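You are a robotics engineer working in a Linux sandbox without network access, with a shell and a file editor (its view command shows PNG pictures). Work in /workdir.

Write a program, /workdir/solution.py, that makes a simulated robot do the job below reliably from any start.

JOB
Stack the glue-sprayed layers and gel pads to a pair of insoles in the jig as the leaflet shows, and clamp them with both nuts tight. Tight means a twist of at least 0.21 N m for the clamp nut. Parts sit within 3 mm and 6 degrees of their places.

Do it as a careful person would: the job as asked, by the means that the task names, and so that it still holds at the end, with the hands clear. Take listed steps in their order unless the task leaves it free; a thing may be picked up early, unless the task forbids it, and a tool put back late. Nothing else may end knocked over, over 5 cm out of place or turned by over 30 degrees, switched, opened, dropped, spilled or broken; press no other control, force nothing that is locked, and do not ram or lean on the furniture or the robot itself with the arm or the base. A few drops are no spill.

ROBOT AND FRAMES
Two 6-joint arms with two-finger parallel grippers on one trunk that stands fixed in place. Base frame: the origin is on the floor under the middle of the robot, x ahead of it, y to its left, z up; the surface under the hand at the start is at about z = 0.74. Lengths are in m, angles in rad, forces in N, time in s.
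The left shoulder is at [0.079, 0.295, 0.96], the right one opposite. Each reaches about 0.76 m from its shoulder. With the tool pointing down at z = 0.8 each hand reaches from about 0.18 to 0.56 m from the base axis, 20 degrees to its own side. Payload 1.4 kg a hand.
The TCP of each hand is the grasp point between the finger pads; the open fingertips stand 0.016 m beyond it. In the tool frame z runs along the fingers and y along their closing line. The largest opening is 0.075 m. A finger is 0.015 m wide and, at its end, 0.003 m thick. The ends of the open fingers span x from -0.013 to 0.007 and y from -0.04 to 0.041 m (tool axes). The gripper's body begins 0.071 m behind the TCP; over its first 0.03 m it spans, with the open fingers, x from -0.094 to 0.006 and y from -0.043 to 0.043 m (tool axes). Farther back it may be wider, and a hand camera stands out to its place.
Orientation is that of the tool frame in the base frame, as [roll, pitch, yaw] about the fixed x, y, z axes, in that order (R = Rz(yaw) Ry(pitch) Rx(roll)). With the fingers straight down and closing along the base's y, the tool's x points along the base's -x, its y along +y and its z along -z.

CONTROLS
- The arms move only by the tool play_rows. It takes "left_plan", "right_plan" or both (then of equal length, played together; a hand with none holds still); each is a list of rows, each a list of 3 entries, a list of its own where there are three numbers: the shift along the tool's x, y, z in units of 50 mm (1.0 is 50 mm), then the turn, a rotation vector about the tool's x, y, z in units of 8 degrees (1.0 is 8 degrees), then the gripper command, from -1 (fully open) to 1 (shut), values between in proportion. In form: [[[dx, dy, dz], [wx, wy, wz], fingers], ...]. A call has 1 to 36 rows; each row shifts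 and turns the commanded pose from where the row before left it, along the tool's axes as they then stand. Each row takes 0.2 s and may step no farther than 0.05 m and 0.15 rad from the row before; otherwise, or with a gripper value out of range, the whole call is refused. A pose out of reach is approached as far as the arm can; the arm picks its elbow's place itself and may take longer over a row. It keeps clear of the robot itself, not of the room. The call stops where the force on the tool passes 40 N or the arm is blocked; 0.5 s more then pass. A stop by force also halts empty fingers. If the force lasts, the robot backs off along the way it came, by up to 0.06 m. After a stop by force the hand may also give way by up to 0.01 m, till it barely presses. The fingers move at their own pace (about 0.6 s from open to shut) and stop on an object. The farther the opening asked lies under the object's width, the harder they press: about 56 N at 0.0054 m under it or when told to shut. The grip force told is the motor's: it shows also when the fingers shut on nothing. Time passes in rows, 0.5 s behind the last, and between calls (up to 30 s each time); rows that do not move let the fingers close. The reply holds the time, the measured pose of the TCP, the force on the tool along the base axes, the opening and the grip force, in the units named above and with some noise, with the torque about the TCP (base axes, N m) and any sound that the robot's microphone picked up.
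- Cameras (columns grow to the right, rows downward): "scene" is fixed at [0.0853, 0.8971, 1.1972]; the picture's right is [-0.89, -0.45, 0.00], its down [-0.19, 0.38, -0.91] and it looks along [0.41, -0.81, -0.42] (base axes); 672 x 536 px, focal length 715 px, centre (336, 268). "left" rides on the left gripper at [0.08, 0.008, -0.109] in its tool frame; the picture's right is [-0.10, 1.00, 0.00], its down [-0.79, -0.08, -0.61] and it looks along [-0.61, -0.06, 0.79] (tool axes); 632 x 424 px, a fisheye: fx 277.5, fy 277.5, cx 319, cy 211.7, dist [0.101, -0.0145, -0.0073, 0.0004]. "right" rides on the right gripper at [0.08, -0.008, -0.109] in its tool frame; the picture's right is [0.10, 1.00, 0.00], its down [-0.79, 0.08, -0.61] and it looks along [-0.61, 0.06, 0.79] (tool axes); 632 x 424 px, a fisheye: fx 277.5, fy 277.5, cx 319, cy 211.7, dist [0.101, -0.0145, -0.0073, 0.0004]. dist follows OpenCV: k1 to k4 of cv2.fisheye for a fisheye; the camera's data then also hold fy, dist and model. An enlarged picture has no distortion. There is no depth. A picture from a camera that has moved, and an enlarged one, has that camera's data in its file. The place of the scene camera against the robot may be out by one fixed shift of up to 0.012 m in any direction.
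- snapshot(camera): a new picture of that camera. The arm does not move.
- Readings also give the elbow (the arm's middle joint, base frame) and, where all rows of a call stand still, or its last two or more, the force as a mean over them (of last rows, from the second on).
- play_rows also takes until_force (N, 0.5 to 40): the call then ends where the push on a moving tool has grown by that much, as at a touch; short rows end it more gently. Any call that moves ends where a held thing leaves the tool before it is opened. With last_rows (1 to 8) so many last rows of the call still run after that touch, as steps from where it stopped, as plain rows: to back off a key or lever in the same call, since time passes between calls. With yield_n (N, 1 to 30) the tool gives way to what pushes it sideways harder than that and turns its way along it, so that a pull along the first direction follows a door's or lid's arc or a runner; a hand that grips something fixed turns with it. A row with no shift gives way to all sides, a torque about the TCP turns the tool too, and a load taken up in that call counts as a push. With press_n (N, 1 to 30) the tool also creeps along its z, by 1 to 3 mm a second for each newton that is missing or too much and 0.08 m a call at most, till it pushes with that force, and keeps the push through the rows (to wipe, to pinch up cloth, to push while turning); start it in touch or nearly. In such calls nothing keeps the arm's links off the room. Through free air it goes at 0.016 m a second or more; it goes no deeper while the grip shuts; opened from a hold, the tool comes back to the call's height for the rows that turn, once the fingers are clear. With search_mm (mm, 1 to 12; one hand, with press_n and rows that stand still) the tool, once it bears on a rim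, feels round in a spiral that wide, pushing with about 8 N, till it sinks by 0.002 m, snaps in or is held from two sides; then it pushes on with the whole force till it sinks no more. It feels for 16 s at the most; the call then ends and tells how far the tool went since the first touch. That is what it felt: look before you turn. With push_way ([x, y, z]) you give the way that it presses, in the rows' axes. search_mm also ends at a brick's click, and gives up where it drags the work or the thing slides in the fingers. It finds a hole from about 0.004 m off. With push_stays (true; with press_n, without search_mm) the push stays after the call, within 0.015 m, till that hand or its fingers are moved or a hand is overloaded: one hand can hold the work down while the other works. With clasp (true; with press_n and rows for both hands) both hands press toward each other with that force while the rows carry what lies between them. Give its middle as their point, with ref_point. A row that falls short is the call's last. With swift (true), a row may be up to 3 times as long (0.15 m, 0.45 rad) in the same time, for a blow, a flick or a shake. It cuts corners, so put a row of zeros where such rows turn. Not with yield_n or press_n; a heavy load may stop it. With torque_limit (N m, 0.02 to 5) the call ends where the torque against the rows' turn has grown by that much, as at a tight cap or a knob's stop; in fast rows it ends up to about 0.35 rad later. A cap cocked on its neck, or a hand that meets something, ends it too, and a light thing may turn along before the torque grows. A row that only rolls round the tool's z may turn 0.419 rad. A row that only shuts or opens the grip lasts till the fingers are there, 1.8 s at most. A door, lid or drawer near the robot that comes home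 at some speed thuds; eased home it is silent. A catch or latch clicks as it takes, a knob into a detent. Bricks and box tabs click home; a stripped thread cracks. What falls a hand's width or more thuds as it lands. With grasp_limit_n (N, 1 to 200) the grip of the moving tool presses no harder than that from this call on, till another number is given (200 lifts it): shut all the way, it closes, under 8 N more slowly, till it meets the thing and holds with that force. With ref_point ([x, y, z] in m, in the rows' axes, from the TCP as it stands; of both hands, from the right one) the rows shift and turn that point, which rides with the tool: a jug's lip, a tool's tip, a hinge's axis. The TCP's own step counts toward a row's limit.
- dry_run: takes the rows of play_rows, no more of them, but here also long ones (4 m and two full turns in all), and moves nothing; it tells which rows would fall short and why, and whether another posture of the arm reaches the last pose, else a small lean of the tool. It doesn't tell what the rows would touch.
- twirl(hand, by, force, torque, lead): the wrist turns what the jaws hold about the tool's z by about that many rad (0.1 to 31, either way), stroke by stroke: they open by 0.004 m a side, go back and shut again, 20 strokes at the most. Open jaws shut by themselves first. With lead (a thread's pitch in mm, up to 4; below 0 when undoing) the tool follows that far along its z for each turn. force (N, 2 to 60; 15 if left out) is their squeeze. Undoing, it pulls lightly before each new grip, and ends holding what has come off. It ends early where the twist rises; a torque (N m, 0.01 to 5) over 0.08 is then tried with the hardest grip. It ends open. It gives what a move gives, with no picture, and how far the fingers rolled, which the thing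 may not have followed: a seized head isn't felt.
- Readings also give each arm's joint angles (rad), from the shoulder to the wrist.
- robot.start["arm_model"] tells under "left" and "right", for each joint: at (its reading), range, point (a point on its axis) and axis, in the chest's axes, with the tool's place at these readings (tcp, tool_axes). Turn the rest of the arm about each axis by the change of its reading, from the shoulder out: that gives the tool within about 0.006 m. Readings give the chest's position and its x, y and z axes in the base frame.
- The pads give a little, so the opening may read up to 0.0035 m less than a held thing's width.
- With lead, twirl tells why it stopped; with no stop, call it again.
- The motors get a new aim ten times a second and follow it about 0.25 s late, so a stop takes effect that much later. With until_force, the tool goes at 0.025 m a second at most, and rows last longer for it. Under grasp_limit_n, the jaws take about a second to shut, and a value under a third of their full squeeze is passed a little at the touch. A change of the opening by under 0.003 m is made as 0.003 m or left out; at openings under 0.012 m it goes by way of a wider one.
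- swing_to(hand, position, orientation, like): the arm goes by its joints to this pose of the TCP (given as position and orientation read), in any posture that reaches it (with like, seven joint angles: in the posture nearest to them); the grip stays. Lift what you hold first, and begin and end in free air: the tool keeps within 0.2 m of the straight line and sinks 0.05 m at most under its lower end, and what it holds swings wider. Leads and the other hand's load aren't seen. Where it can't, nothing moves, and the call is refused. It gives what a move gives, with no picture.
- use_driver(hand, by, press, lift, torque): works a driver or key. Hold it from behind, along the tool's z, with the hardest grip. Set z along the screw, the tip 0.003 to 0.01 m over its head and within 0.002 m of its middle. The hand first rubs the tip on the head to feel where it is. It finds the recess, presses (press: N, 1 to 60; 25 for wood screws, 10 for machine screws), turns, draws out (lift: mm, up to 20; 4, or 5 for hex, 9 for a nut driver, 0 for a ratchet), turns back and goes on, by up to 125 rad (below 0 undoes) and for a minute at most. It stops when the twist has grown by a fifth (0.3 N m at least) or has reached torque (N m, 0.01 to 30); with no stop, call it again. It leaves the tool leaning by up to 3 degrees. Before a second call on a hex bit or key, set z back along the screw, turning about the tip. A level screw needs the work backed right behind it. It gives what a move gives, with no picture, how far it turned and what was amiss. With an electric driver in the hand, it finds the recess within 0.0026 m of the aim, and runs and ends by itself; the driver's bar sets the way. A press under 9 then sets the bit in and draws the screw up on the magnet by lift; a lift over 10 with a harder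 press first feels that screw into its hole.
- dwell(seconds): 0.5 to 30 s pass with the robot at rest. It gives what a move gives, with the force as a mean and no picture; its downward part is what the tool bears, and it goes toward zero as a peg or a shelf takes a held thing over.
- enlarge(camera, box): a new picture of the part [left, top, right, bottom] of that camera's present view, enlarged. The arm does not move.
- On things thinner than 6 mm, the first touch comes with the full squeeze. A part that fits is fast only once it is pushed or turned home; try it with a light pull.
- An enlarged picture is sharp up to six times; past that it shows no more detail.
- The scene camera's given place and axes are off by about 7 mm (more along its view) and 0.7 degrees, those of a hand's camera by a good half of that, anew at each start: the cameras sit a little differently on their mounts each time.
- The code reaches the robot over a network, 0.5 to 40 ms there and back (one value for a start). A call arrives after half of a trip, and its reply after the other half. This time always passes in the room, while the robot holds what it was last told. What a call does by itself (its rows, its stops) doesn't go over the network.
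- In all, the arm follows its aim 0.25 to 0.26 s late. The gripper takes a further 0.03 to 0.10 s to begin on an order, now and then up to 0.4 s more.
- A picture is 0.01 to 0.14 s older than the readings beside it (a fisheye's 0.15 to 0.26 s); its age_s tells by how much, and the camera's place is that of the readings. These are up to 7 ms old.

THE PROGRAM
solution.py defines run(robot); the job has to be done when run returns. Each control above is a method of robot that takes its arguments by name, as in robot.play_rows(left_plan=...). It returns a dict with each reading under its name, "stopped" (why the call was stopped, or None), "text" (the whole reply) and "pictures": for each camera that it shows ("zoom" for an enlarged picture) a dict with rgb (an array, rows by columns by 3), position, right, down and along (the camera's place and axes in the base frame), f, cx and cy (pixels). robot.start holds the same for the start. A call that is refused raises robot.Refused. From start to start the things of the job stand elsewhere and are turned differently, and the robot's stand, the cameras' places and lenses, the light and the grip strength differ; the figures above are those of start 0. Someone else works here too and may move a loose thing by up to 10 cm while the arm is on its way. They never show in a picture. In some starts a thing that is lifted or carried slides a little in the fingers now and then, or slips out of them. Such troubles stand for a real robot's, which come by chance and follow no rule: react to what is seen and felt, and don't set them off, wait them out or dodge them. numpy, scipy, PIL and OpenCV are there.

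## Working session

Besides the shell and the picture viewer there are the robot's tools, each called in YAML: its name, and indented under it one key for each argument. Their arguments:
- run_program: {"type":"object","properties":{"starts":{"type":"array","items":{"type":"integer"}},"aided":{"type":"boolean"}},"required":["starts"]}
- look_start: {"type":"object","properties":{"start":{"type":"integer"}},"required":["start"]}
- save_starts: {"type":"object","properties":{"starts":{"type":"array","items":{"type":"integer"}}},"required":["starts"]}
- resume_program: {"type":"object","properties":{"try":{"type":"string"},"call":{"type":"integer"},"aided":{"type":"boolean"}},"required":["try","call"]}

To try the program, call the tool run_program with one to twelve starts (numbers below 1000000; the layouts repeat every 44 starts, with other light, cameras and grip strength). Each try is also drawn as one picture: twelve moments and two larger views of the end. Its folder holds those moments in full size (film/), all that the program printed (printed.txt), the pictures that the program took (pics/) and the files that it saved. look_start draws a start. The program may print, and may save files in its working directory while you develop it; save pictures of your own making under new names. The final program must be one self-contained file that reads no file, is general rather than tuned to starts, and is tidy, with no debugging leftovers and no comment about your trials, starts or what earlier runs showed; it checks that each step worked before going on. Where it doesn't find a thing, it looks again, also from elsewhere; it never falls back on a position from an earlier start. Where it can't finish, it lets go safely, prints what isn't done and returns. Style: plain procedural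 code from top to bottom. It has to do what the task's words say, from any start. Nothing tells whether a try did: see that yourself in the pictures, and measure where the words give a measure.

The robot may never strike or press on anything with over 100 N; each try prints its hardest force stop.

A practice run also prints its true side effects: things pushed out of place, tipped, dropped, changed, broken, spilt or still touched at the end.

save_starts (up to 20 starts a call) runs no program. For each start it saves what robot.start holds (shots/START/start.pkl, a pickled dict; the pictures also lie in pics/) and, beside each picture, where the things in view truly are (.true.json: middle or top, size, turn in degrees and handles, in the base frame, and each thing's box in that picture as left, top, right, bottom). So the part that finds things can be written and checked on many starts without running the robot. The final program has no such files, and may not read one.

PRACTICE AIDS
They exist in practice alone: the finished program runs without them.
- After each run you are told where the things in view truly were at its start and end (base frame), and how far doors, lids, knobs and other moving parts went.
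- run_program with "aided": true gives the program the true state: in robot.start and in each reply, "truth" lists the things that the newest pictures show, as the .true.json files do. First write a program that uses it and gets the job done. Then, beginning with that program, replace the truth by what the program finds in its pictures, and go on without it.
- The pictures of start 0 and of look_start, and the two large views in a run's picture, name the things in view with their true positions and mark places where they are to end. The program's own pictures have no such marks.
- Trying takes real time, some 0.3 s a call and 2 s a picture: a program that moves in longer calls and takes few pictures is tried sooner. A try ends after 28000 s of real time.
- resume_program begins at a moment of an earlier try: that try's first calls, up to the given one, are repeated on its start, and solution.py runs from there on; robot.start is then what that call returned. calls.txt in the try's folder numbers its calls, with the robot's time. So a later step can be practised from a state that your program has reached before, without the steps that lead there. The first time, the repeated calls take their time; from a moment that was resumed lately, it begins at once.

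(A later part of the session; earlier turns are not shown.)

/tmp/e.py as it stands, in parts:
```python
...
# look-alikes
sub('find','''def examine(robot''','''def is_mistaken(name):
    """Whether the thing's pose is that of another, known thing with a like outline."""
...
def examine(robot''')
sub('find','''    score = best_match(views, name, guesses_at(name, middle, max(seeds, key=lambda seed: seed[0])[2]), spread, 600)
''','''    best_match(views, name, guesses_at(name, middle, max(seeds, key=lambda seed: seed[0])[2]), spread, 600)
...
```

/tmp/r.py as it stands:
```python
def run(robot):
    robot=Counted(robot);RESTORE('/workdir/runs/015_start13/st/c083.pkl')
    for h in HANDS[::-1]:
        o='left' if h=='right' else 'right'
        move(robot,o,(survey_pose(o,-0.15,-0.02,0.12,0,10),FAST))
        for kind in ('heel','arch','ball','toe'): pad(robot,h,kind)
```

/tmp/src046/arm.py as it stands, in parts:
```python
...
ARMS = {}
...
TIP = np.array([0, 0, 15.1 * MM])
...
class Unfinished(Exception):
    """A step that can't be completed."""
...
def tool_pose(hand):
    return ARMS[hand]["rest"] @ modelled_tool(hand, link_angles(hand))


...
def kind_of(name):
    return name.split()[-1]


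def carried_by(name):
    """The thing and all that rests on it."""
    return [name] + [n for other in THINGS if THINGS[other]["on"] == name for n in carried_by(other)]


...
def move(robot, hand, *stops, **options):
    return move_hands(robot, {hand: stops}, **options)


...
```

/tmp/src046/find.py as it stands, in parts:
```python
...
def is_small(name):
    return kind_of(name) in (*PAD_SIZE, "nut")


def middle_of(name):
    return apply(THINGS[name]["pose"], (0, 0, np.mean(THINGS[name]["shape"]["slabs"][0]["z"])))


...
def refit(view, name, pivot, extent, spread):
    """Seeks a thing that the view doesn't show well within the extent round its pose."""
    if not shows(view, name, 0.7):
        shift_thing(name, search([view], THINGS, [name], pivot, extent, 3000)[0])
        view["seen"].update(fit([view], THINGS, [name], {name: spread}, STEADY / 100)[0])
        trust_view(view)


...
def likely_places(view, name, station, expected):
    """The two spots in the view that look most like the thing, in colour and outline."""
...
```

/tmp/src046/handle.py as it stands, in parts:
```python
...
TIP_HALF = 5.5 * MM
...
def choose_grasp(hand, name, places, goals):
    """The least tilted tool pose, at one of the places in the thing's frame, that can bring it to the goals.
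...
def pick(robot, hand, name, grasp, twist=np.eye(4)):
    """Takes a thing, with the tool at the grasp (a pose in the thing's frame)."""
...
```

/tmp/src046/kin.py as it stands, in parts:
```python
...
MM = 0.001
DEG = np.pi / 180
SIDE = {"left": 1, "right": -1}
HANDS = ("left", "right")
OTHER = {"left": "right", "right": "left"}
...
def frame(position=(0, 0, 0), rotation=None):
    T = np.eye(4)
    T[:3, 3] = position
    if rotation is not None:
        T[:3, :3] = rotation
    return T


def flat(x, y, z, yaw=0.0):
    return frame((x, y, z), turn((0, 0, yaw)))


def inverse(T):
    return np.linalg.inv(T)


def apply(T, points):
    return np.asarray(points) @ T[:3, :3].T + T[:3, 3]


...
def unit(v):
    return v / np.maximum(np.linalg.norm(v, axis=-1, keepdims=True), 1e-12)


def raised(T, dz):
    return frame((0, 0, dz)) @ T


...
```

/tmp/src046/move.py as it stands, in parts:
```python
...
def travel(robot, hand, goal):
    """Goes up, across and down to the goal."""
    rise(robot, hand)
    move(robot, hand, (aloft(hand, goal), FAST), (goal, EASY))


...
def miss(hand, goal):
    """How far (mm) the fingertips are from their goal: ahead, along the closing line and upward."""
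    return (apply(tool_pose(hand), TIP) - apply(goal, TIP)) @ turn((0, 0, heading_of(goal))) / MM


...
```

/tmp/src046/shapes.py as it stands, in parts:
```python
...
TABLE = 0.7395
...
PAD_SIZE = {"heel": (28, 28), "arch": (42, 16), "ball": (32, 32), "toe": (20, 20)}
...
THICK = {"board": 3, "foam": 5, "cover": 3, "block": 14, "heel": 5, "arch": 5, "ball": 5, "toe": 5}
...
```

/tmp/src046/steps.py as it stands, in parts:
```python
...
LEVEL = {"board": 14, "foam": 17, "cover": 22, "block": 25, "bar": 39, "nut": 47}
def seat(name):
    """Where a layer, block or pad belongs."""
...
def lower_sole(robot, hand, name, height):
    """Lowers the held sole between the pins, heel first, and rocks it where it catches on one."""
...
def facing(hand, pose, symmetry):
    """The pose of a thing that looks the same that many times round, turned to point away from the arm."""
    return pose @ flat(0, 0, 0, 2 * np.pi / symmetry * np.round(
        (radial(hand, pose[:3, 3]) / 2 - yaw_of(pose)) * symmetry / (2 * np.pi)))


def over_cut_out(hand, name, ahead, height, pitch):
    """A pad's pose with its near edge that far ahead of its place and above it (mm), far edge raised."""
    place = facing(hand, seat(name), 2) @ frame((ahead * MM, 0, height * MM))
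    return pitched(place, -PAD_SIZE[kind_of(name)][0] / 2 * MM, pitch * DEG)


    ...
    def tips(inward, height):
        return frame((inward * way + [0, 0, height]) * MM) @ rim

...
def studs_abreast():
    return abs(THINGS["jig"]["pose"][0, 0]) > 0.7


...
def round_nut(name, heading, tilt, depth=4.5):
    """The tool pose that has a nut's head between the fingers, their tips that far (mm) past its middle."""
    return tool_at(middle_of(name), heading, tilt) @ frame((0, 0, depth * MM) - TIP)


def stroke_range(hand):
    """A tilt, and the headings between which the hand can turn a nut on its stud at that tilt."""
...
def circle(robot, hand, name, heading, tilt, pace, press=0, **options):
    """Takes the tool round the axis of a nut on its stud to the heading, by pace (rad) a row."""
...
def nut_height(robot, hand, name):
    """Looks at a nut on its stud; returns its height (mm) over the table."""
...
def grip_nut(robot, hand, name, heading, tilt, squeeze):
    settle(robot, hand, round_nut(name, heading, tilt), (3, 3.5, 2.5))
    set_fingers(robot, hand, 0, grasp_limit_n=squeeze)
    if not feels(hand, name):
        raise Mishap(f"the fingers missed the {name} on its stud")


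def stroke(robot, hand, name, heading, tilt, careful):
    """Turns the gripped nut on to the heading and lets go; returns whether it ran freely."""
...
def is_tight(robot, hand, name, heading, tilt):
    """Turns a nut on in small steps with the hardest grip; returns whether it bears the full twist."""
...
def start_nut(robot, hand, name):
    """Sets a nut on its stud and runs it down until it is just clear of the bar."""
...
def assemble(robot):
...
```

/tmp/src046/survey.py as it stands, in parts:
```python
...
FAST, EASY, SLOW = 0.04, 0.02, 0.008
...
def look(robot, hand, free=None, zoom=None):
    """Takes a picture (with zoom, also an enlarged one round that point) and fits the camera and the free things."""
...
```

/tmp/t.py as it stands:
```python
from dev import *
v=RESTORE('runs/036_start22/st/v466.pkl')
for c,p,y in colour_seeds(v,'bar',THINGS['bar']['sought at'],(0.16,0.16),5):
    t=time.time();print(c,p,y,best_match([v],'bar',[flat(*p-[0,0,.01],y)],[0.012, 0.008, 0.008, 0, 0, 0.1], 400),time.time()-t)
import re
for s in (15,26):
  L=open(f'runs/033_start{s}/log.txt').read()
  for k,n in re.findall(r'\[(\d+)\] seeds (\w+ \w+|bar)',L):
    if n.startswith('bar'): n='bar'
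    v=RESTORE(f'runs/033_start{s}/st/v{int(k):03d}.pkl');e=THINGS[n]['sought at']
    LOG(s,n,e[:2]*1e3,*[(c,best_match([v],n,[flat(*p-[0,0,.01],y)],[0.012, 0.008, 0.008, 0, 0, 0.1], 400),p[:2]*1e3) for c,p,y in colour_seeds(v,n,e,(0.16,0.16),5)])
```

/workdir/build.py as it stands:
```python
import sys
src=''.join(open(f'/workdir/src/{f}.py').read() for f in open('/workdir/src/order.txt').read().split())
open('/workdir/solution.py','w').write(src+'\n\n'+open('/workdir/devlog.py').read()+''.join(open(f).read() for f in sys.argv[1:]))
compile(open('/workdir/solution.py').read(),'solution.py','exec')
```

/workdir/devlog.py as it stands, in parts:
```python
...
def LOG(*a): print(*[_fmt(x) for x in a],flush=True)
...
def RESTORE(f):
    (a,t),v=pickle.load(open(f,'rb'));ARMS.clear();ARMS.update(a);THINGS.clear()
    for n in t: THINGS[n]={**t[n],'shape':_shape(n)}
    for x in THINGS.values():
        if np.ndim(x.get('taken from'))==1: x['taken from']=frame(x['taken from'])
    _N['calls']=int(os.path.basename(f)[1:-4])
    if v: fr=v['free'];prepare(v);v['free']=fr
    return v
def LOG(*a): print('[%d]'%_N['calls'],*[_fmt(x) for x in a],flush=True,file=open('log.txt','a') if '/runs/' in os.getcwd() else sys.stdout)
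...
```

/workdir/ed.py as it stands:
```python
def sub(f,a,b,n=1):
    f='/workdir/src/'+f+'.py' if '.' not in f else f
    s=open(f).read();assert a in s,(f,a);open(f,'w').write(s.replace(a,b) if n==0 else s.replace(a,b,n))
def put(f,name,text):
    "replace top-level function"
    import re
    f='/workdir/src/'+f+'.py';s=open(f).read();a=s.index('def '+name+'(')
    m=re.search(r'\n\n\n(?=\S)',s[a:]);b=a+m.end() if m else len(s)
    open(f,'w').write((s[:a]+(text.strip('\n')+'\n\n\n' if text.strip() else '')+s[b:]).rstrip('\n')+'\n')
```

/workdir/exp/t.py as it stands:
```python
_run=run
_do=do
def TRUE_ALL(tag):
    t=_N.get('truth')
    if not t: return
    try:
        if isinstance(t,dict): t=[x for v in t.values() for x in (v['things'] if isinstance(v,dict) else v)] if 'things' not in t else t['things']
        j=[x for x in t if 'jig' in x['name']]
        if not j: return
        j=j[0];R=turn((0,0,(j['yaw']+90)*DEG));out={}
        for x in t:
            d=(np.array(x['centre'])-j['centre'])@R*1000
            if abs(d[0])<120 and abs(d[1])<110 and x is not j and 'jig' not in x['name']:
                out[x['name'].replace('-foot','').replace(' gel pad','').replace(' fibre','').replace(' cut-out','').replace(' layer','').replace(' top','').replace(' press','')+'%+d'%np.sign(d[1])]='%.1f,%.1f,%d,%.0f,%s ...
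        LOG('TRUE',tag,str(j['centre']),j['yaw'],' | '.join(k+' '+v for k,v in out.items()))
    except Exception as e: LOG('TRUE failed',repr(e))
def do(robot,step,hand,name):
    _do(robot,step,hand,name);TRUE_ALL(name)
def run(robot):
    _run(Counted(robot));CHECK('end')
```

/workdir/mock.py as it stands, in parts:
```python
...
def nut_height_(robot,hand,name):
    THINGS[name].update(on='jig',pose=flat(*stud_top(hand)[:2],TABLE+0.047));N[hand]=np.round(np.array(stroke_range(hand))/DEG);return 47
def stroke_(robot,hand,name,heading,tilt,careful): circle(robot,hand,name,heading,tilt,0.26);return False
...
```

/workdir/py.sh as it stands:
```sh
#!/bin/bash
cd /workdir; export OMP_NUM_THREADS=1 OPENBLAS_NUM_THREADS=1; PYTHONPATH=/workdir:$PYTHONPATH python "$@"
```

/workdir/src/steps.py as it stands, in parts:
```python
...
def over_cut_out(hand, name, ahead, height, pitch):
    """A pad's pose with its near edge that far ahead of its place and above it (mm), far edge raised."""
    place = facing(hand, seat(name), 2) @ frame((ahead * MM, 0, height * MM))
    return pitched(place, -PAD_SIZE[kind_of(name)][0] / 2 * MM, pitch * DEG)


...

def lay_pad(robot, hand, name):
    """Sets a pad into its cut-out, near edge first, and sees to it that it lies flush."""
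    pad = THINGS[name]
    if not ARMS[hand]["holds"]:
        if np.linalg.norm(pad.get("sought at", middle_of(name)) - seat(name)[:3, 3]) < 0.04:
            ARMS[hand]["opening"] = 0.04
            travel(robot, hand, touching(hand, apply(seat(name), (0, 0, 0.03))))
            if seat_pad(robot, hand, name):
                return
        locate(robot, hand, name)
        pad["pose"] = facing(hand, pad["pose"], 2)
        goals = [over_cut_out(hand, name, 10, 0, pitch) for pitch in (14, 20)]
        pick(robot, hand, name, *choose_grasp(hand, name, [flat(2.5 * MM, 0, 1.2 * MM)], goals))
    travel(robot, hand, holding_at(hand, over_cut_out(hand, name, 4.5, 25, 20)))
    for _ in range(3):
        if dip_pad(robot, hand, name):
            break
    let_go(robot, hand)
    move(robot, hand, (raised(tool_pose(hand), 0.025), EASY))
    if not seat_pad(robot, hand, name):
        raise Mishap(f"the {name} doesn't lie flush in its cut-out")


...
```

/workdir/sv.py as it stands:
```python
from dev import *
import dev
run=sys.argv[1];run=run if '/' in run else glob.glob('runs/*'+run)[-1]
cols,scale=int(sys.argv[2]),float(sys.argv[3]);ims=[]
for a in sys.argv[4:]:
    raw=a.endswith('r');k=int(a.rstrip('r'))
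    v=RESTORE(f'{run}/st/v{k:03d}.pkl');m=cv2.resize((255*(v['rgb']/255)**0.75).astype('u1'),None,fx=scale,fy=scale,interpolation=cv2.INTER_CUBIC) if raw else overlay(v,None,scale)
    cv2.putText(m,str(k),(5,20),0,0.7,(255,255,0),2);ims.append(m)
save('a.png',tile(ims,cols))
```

```bash
cd /workdir && python - <<'EOF'
s=open('/tmp/e.py').read()
a=s.index("sub('find','''def examine(robot'''");b=s.index("sub('find','''    score = best_match")
s=s[:a]+'''sub('find','def examine(robot',"""def is_mistaken(view, name):
    \\"\\"\\"Whether the thing, as now placed, would just cover another loose thing in the view.\\"\\"\\"
    def sight_lines(each):
        half, top = 0 if is_small(each) else 0.09, THINGS[each]["shape"]["slabs"][0]["z"][1]
        return unit(apply(THINGS[each]["pose"], [(-half, 0, top), (half, 0, top)]) - view["pose"][:3, 3])

    return any(np.abs(sight_lines(other) - sight_lines(name)).max() < 0.025
               for other in THINGS if other not in [name, *carried_by("jig")])


def examine(robot""")
'''+s[b:]
s+='''
sub('find','return score if count > 40 else 0','return score if count > 40 and not is_mistaken(views[0], name) else 0')
sub('find',"""            places.append((np.log(contrast) + 3 * outline - 4 * np.linalg.norm((place - expected)[:2]), place))
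            LOG('seed', name, contrast, outline, place[:2] * 1000, places[-1][0])
""","""            LOG('seed', name, contrast, outline, place[:2] * 1000, is_mistaken(view, name))
            if not is_mistaken(view, name):
                places.append((np.log(contrast) + 3 * outline - 4 * np.linalg.norm((place - expected)[:2]), place))
""")
sub('handle','WAIST = (-37, -4, 10)','WAIST = (-34, -3.5, 9.5)')
sub('steps',"""    places = [flat(x, y, 4 * MM if kind == "block" else -1.5 * MM, yaw + back) for back in (0, np.pi)]
""","""    height = 4 if kind == "block" else THICK[kind] - 6.5 if THINGS[name]["on"] == side + " tray" else -1.5
    places = [flat(x, y, height * MM, yaw + back) for back in (0, np.pi)]
""")
sub('steps',"""    lower_sole(robot, hand, name, LEVEL[kind_of(name)] + (1.5 if kind_of(name) == "block" else 2.5))
""","""    tips = apply(inverse(ARMS[hand]["grip"]), TIP + [(TIP_HALF, 0, 0), (-TIP_HALF, 0, 0)])
    lower_sole(robot, hand, name, LEVEL[kind_of(name)] + np.clip(0.7 - tips[:, 2].min() / MM, 1.5, 5))
""")
put('steps','push_jig','')
sub('steps',"""        home = THINGS["jig"]["pose"][:3, 3]
""","")
sub('steps',"""        if np.linalg.norm(home - THINGS["jig"]["pose"][:3, 3]) > 0.03:
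            THINGS["jig"]["goal"] = home - [0.01, 0, 0]
            do(robot, push_jig, "left", "jig")
""","")
sub('steps','bringing the jig into reach and back','bringing the jig into reach')
sub('steps',"""    return min(np.max(ahead - np.sqrt(np.maximum(0.485 ** 2 - across ** 2, 0))), 0.13 if studs_abreast() else 0.16)
""","""    excess = np.max(ahead - np.sqrt(np.maximum(0.485 ** 2 - across ** 2, 0)))
    return min(excess, 0.13 if studs_abreast() else 0.16, THINGS["jig"]["pose"][0, 3] - 0.39)
""")
sub('steps',"""FULL_TWIST = 0.55
NUT_ROOM = 0.054
""","""FULL_TWIST = 0.52
NUT_ROOM = 0.054
THREAD_PITCH = 1.25
""")
put('steps','run_down',"""
def run_down(robot, hand, name):
    \\"\\"\\"Turns a nut down its stud, stroke by stroke, to its goal (mm over the table) or until it is tight.\\"\\"\\"
    nut, (tilt, low, high) = THINGS[name], stroke_range(hand)
    free = not nut["tight"]
    if np.linalg.norm(miss(hand, round_nut(name, high, tilt))) > 12:
        ARMS[hand]["opening"] = NUT_ROOM
        travel(robot, hand, raised(round_nut(name, (low + 2 * high) / 3, tilt), 0.02))
        nut_height(robot, hand, name)
        move(robot, hand, (round_nut(name, (low + 2 * high) / 3, tilt), SLOW))
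    for _ in range(int(14 * np.pi * 2 / (high - low))):
        heading = high if free else (low + 2 * high) / 3
        circle(robot, hand, name, heading, tilt, 0.38)
        height = nut_height(robot, hand, name)
        nut["tight"] = not free and is_tight(robot, hand, name, heading, tilt)
        if nut["tight"] and height > LEVEL["nut"] + 4.5:
            raise Unfinished(f"the {name} jams on its stud")
        if nut["tight"] or height < nut["goal"]:
            return
        end = heading - 2 * np.pi * (height - nut["goal"]) / THREAD_PITCH - 0.5
        grip_nut(robot, hand, name, heading, tilt, 30)
        free = stroke(robot, hand, name, max(end, low), tilt, careful=height < LEVEL["nut"] + 2.5)
    raise Unfinished(f"the {name} doesn't come tight")
""")
sub('steps',"""    run_down(robot, hand, name, LEVEL["nut"] + 4)
""","""    nut.update(goal=LEVEL["nut"] + 2, tight=False)
    run_down(robot, hand, name)
""")
sub('steps',"""        start_nut(robot, hand, name)
    run_down(robot, hand, name, 0)
""","""        start_nut(robot, hand, name)
    else:
        run_down(robot, hand, name)
""")
put('steps','assemble',"""
def lay_up(robot):
    for kind in ("board", "foam", "arch", "heel", "toe", "ball", "cover", "block"):
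        for hand in HANDS:
            if THINGS[f"{hand} {kind}"]["on"] not in ("jig", hand + " foam"):
                do(robot, lay_pad if kind in PAD_SIZE else lay_sole, hand, f"{hand} {kind}")


def clamp(robot):
    \\"\\"\\"Puts on the bar and the nuts. They are tightened by turns, as a tilted bar would squeeze the layers out.\\"\\"\\"
    if THINGS["bar"]["on"] != "jig":
        do(robot, lay_bar, "right", "bar")
    nuts = {hand: THINGS[hand + " nut"] for hand in HANDS}
    for hand in HANDS:
        if nuts[hand]["on"] != "jig":
            do(robot, start_nut, hand, hand + " nut")
    found_tight = 0
    for count, hand in enumerate(HANDS * 12):
        nuts[hand]["goal"] = 0 if nuts[OTHER[hand]]["tight"] else LEVEL["nut"] + 1.2 - 0.35 * count
        do(robot, tighten_nut, hand, hand + " nut")
        found_tight = found_tight + 1 if nuts[hand]["tight"] else 0
        if found_tight == 3:
            return
    raise Unfinished("the nuts don't come tight")
""")
sub('steps',"        assemble(robot)\\n","        lay_up(robot)\\n        clamp(robot)\\n")
sub('steps',"""    view = look(robot, hand, free)
    refit(view, name, nut["pose"], [0.001""","""    view = look(robot, hand, free, zoom=middle_of(name) if nut["pose"][2, 3] < TABLE + (LEVEL["nut"] + 3) * MM else None)
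    refit(view, name, nut["pose"], [0.001""")
'''
open('/tmp/e.py','w').write(s)
EOF
PYTHONPATH=. python /tmp/e.py && python build.py exp/t.py && sed -i "s/THINGS\[name\].update(on='jig',pose=flat(\*stud_top(hand)\[:2\],TABLE+0.047));/&/" mock.py && ./py.sh mock.py "[0]" "[(0.545,0.06),(0.595,0.01),(0.595,-0.09),(0.495,0.01),(0.645,-0.04)]" && ./py.sh mock.py "[180]" "[(0.465,-0.09),(0.445,-0.09),(0.485,-0.1),(0.52,0.01)]" v && ./py.sh mock.py "[-94,90]" "[(0.576,0.01),(0.5,-0.04)]" v
```

```text
0.545 0.06 0 ok [   0. -113.   77.] [  8. -63. 127.] 
0.595 0.01 0 ok [   8. -118.   72.] [  8. -70. 120.] 
0.595 -0.09 0 ok [  12. -130.   60.] [  0. -80. 110.] 
0.495 0.01 0 ok [   8. -118.   72.] [  8. -70. 120.] 
0.645 -0.04 0 ok [ 24. -98.  47.] [  8. -76. 114.] 
0.465 -0.09 180 ok [   0. -136.   54.] [  0. -77. 113.] bba2 jji10 jji0 lbo0 lbo46/-12 rbo0 rbo0 lfo0 lfo46/-12 rfo0 rfo0 lar18 rar0 lhe24 rhe0 lto0 rto0 lba8 rba0 lco0 lco46/-12 rco0 rco0 lbl46 rbl0 bba2
0.445 -0.09 180 FAIL ["the left hand can't reach the left arch and its place", "the left arch isn't in place"] None None bba0 jji6 jji0 lbo0 lbo46/-18 rbo0 rbo0 lfo0 lfo46/-18 rfo0 rfo0
0.485 -0.1 180 FAIL ["the left hand can't reach the left board and its place", "the left board isn't in place"] None None bba8 jji14 jji0 lbo0 lbo0 lbo0 lbo0 lbo0 lbo0 lbo0 lbo0 lbo0 lbo0
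0.52 0.01 180 ok [   0. -125.   65.] [  0. -63. 127.] bba0 jji10 jji10 lbo2 lbo12 rbo2 rbo18 lfo0 lfo12 rfo0 rfo18 lar0 rar0 lhe2 rhe6 lto0 rto0 lba0 rba0 lco4 lco12 rco2 rco18 lbl14 rbl18 bba0
0.576 0.01 -94 ok [ 40. -98.  32.] [  0. -44. 146.] bba10 jji8 jji6 lbo14 rbo16 rbo4 lfo14 rfo14 rfo4 lar0 rar0 lhe0 rhe0 lto10 rto0 lba4 rba0 lco16 rco14 rco4 lbl6 rbl4 bba10
0.5 -0.04 -94 ok [   0. -151.   39.] [ 16. -55. 115.] bba0 jji0 jji0 lbo8 rbo0 rbo0 lfo10 rfo0 rfo0 lar0 rar0 lhe0 rhe0 lto14 rto0 lba8 rba0 lco10 rco0 rco0 lbl10/-6 rbl0 bba0
0.576 0.01 90 ok [ 32. -92.  28.] [  0. -44. 146.] bba10 jji6 jji8 lbo14 lbo0 rbo16 lfo14 lfo0 rfo14 lar0 rar0 lhe0 rhe0 lto0 rto14 lba0 rba8 lco16 lco0 rco14 lbl0 rbl10 bba10
0.5 -0.04 90 ok [   0. -151.   39.] [ 20. -49. 111.] bba0 jji0 jji0 lbo0 lbo4 rbo0 lfo0 lfo4 rfo0 lar0 rar0 lhe0 rhe0 lto0 rto0 lba0 rba0 lco0 lco4 rco0 lbl6 rbl0 bba0
```

```bash
cd /workdir && cat > /tmp/e.py <<'EOF'
from ed import *
sub('steps',', THINGS["jig"]["pose"][0, 3] - 0.39)',', THINGS["jig"]["pose"][0, 3] - 0.345)')
sub('steps',"""    place = facing(hand, seat(name), 2) @ frame((ahead * MM, 0, height * MM))
""","""    place = facing(hand, seat(name), 2) @ flat(0, 0, 0, THINGS[name]["turn"]) @ frame((ahead * MM, 0, height * MM))
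""")
sub('steps','def lay_pad(robot','''def pad_grasp(hand, name, angle):
    """A grasp that can bring the pad into its cut-out, coming at that angle to the sole's length."""
    THINGS[name]["turn"] = angle
    goals = [over_cut_out(hand, name, ahead, 0, pitch) for ahead, pitch in ((10, 14), (10, 20), (-5, 22))]
    return choose_grasp(hand, name, [flat(2.5 * MM, 0, 1.2 * MM)], goals)


def lay_pad(robot''')
sub('steps',"""        goals = [over_cut_out(hand, name, 10, 0, pitch) for pitch in (14, 20)]
        pick(robot, hand, name, *choose_grasp(hand, name, [flat(2.5 * MM, 0, 1.2 * MM)], goals))
""","""        try:
            grasp = pad_grasp(hand, name, 0)
        except Mishap:
            grasp = pad_grasp(hand, name, 0 if kind_of(name) == "arch" else -80 * DEG * SIDE[hand])
        pick(robot, hand, name, *grasp)
""")
EOF
PYTHONPATH=. python /tmp/e.py && python build.py exp/t.py && ./py.sh mock.py "[180]" "[(0.465,-0.09),(0.445,-0.09),(0.485,-0.1),(0.52,0.01),(0.55,-0.04)]" v; ./py.sh mock.py "[0]" "[(0.545,0.06),(0.595,-0.09),(0.475,0.01),(0.665,-0.04)]"
cat > /tmp/a.py <<'EOF'
from dev import *
import dev
for run,k,name in (('046_start1',118,'right board'),('046_start1',129,'right board'),('046_start12',112,'left board'),('046_start12',191,'right board')):
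    v=RESTORE(f'runs/{run}/st/v{k}.pkl')
    st=tool_pose(v['hand'])[:3,3]
    print(likely_places(v,name,st,THINGS[name]['sought at']))
EOF
./py.sh /tmp/a.py; ./py.sh sv.py 046_start1 2 1 118r 129r
```

```text
0.465 -0.09 180 ok [   0. -140.   50.] [  0. -74. 116.] bba2 jji10 jji0 lbo0 lbo34/-6 rbo0 rbo0 lfo0 lfo34/-6 rfo0 rfo0 lar8 rar0 lhe16 rhe0 lto0 rto0 lba0 rba0 lco0 lco34/-6 rco0 rco0 lbl36 rbl0 bba2
0.445 -0.09 180 ok [   0. -140.   50.] [  0. -74. 116.] bba0 jji6 jji0 lbo0 lbo34/-6 rbo0 rbo0 lfo0 lfo34/-6 rfo0 rfo0 lar8 rar0 lhe16 rhe0 lto0 rto0 lba0 rba0 lco0 lco34/-6 rco0 rco0 lbl36 rbl0 bba0
0.485 -0.1 180 ok [   0. -140.   50.] [  0. -77. 113.] bba8 jji14 jji0 lbo0 lbo42/-12 rbo0 rbo0 lfo0 lfo42/-12 rfo0 rfo0 lar14 rar0 lhe22 rhe0 lto0 rto0 lba2 rba0 lco0 lco42/-12 rco2 rco0 lbl44 rbl0 bba8
0.52 0.01 180 ok [   0. -125.   65.] [  0. -63. 127.] bba0 jji10 jji10 lbo2 lbo12 rbo2 rbo18 lfo0 lfo12 rfo0 rfo18 lar0 rar0 lhe2 rhe6 lto0 rto0 lba0 rba0 lco4 lco12 rco2 rco18 lbl14 rbl18 bba0
0.55 -0.04 180 ok [   0. -128.   62.] [  0. -71. 119.] bba12 jji20 jji14 lbo12 lbo34 rbo8 rbo14 lfo8 lfo34 rfo8 rfo14 lar10 rar0 lhe18 rhe2 lto0 rto0 lba0 rba0 lco8 lco34 rco12 rco14 lbl34 rbl14 bba12
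0.545 0.06 0 ok [   0. -113.   77.] [  8. -63. 127.] 
0.595 -0.09 0 ok [  12. -130.   60.] [  0. -80. 110.] 
0.475 0.01 0 ok [   0. -119.   71.] [  4. -68. 122.] 
0.665 -0.04 0 ok [ 36. -97.  43.] [ 16. -67. 103.] 
[118] seed right board 0.17 0.45 [563 -89.6] False
[118] seed right board 0.14 0.97 [467 -240] True
[118] seed right board 0.10 0.46 [599 -142] False
[118] seed right board 0.09 0.37 [575 -53.6] False
[118] seed right board 0.08 0.29 [391 -122] False
[array([ 0.563, -0.09 ,  0.756]), array([ 0.599, -0.142,  0.756])]
[129] seed right board 0.23 0.72 [575 -80.6] False
[129] seed right board 0.15 0.26 [453 -349] False
[129] seed right board 0.14 0.96 [465 -237] True
[129] seed right board 0.13 0.38 [409 -349] False
[129] seed right board 0.13 0.24 [541 -101] False
[array([ 0.575, -0.081,  0.756]), array([ 0.409, -0.349,  0.756])]
[112] seed left board 0.17 0.99 [457 205] True
[112] seed left board 0.12 0.70 [607 147] False
[112] seed left board 0.11 0.26 [477 297] False
[112] seed left board 0.08 0.94 [619 267] True
[112] seed left board 0.08 0.31 [473 359] False
[array([0.607, 0.147, 0.756]), array([0.477, 0.297, 0.756])]
[191] seed right board 0.16 0.98 [420 -308] True
[191] seed right board 0.14 0.59 [568 -248] False
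[191] seed right board 0.10 0.28 [460 -246] False
[191] seed right board 0.09 0.20 [446 -402] False
[191] seed right board 0.08 0.28 [412 -418] False
[array([ 0.568, -0.248,  0.756]), array([ 0.46 , -0.246,  0.756])]
```

View /workdir/pics/a.png

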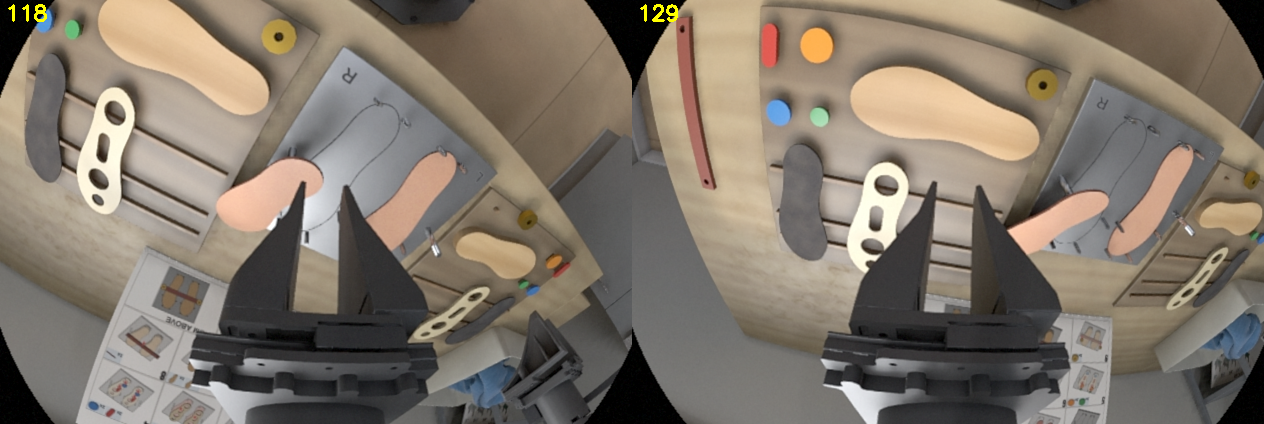

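```bash
cd /workdir && ls && wc -l src/* && cat exp/t.py && cat exp/r.py && cat build.py
```

```text
ba.py
build.py
dev.py
devlog.py
ed.py
exp
k0.py
lg.sh
mock.py
mont.py
pics
py.sh
rng.sh
runs
shots
solution.py
src
start0
sv.py
   263 src/arm.py
    42 src/cam.py
   207 src/edges.py
   204 src/find.py
   141 src/handle.py
   139 src/kin.py
   109 src/look.py
    56 src/move.py
     1 src/order.txt
   134 src/shapes.py
   723 src/steps.py
   190 src/survey.py
  2209 total
_run=run
_do=do
def TRUE_ALL(tag):
    t=_N.get('truth')
    if not t: return
    try:
        if isinstance(t,dict): t=[x for v in t.values() for x in (v['things'] if isinstance(v,dict) else v)] if 'things' not in t else t['things']
        j=[x for x in t if 'jig' in x['name']]
        if not j: return
        j=j[0];R=turn((0,0,(j['yaw']+90)*DEG));out={}
        for x in t:
            d=(np.array(x['centre'])-j['centre'])@R*1000
            if abs(d[0])<120 and abs(d[1])<110 and x is not j and 'jig' not in x['name']:
                out[x['name'].replace('-foot','').replace(' gel pad','').replace(' fibre','').replace(' cut-out','').replace(' layer','').replace(' top','').replace(' press','')+'%+d'%np.sign(d[1])]='%.1f,%.1f,%d,%.0f,%s'%(d[0],d[1],x['centre'][2]*1000-740+.5,x.get('yaw',0)-j['yaw'],x.get('tilt'))
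        LOG('TRUE',tag,str(j['centre']),j['yaw'],' | '.join(k+' '+v for k,v in out.items()))
    except Exception as e: LOG('TRUE failed',repr(e))
def do(robot,step,hand,name):
    _do(robot,step,hand,name);TRUE_ALL(name)
def run(robot):
    _run(Counted(robot));CHECK('end')
_run=run
def run(robot):
    _run(Counted(robot));CHECK('end')
import sys
src=''.join(open(f'/workdir/src/{f}.py').read() for f in open('/workdir/src/order.txt').read().split())
open('/workdir/solution.py','w').write(src+'\n\n'+open('/workdir/devlog.py').read()+''.join(open(f).read() for f in sys.argv[1:]))
compile(open('/workdir/solution.py').read(),'solution.py','exec')
```

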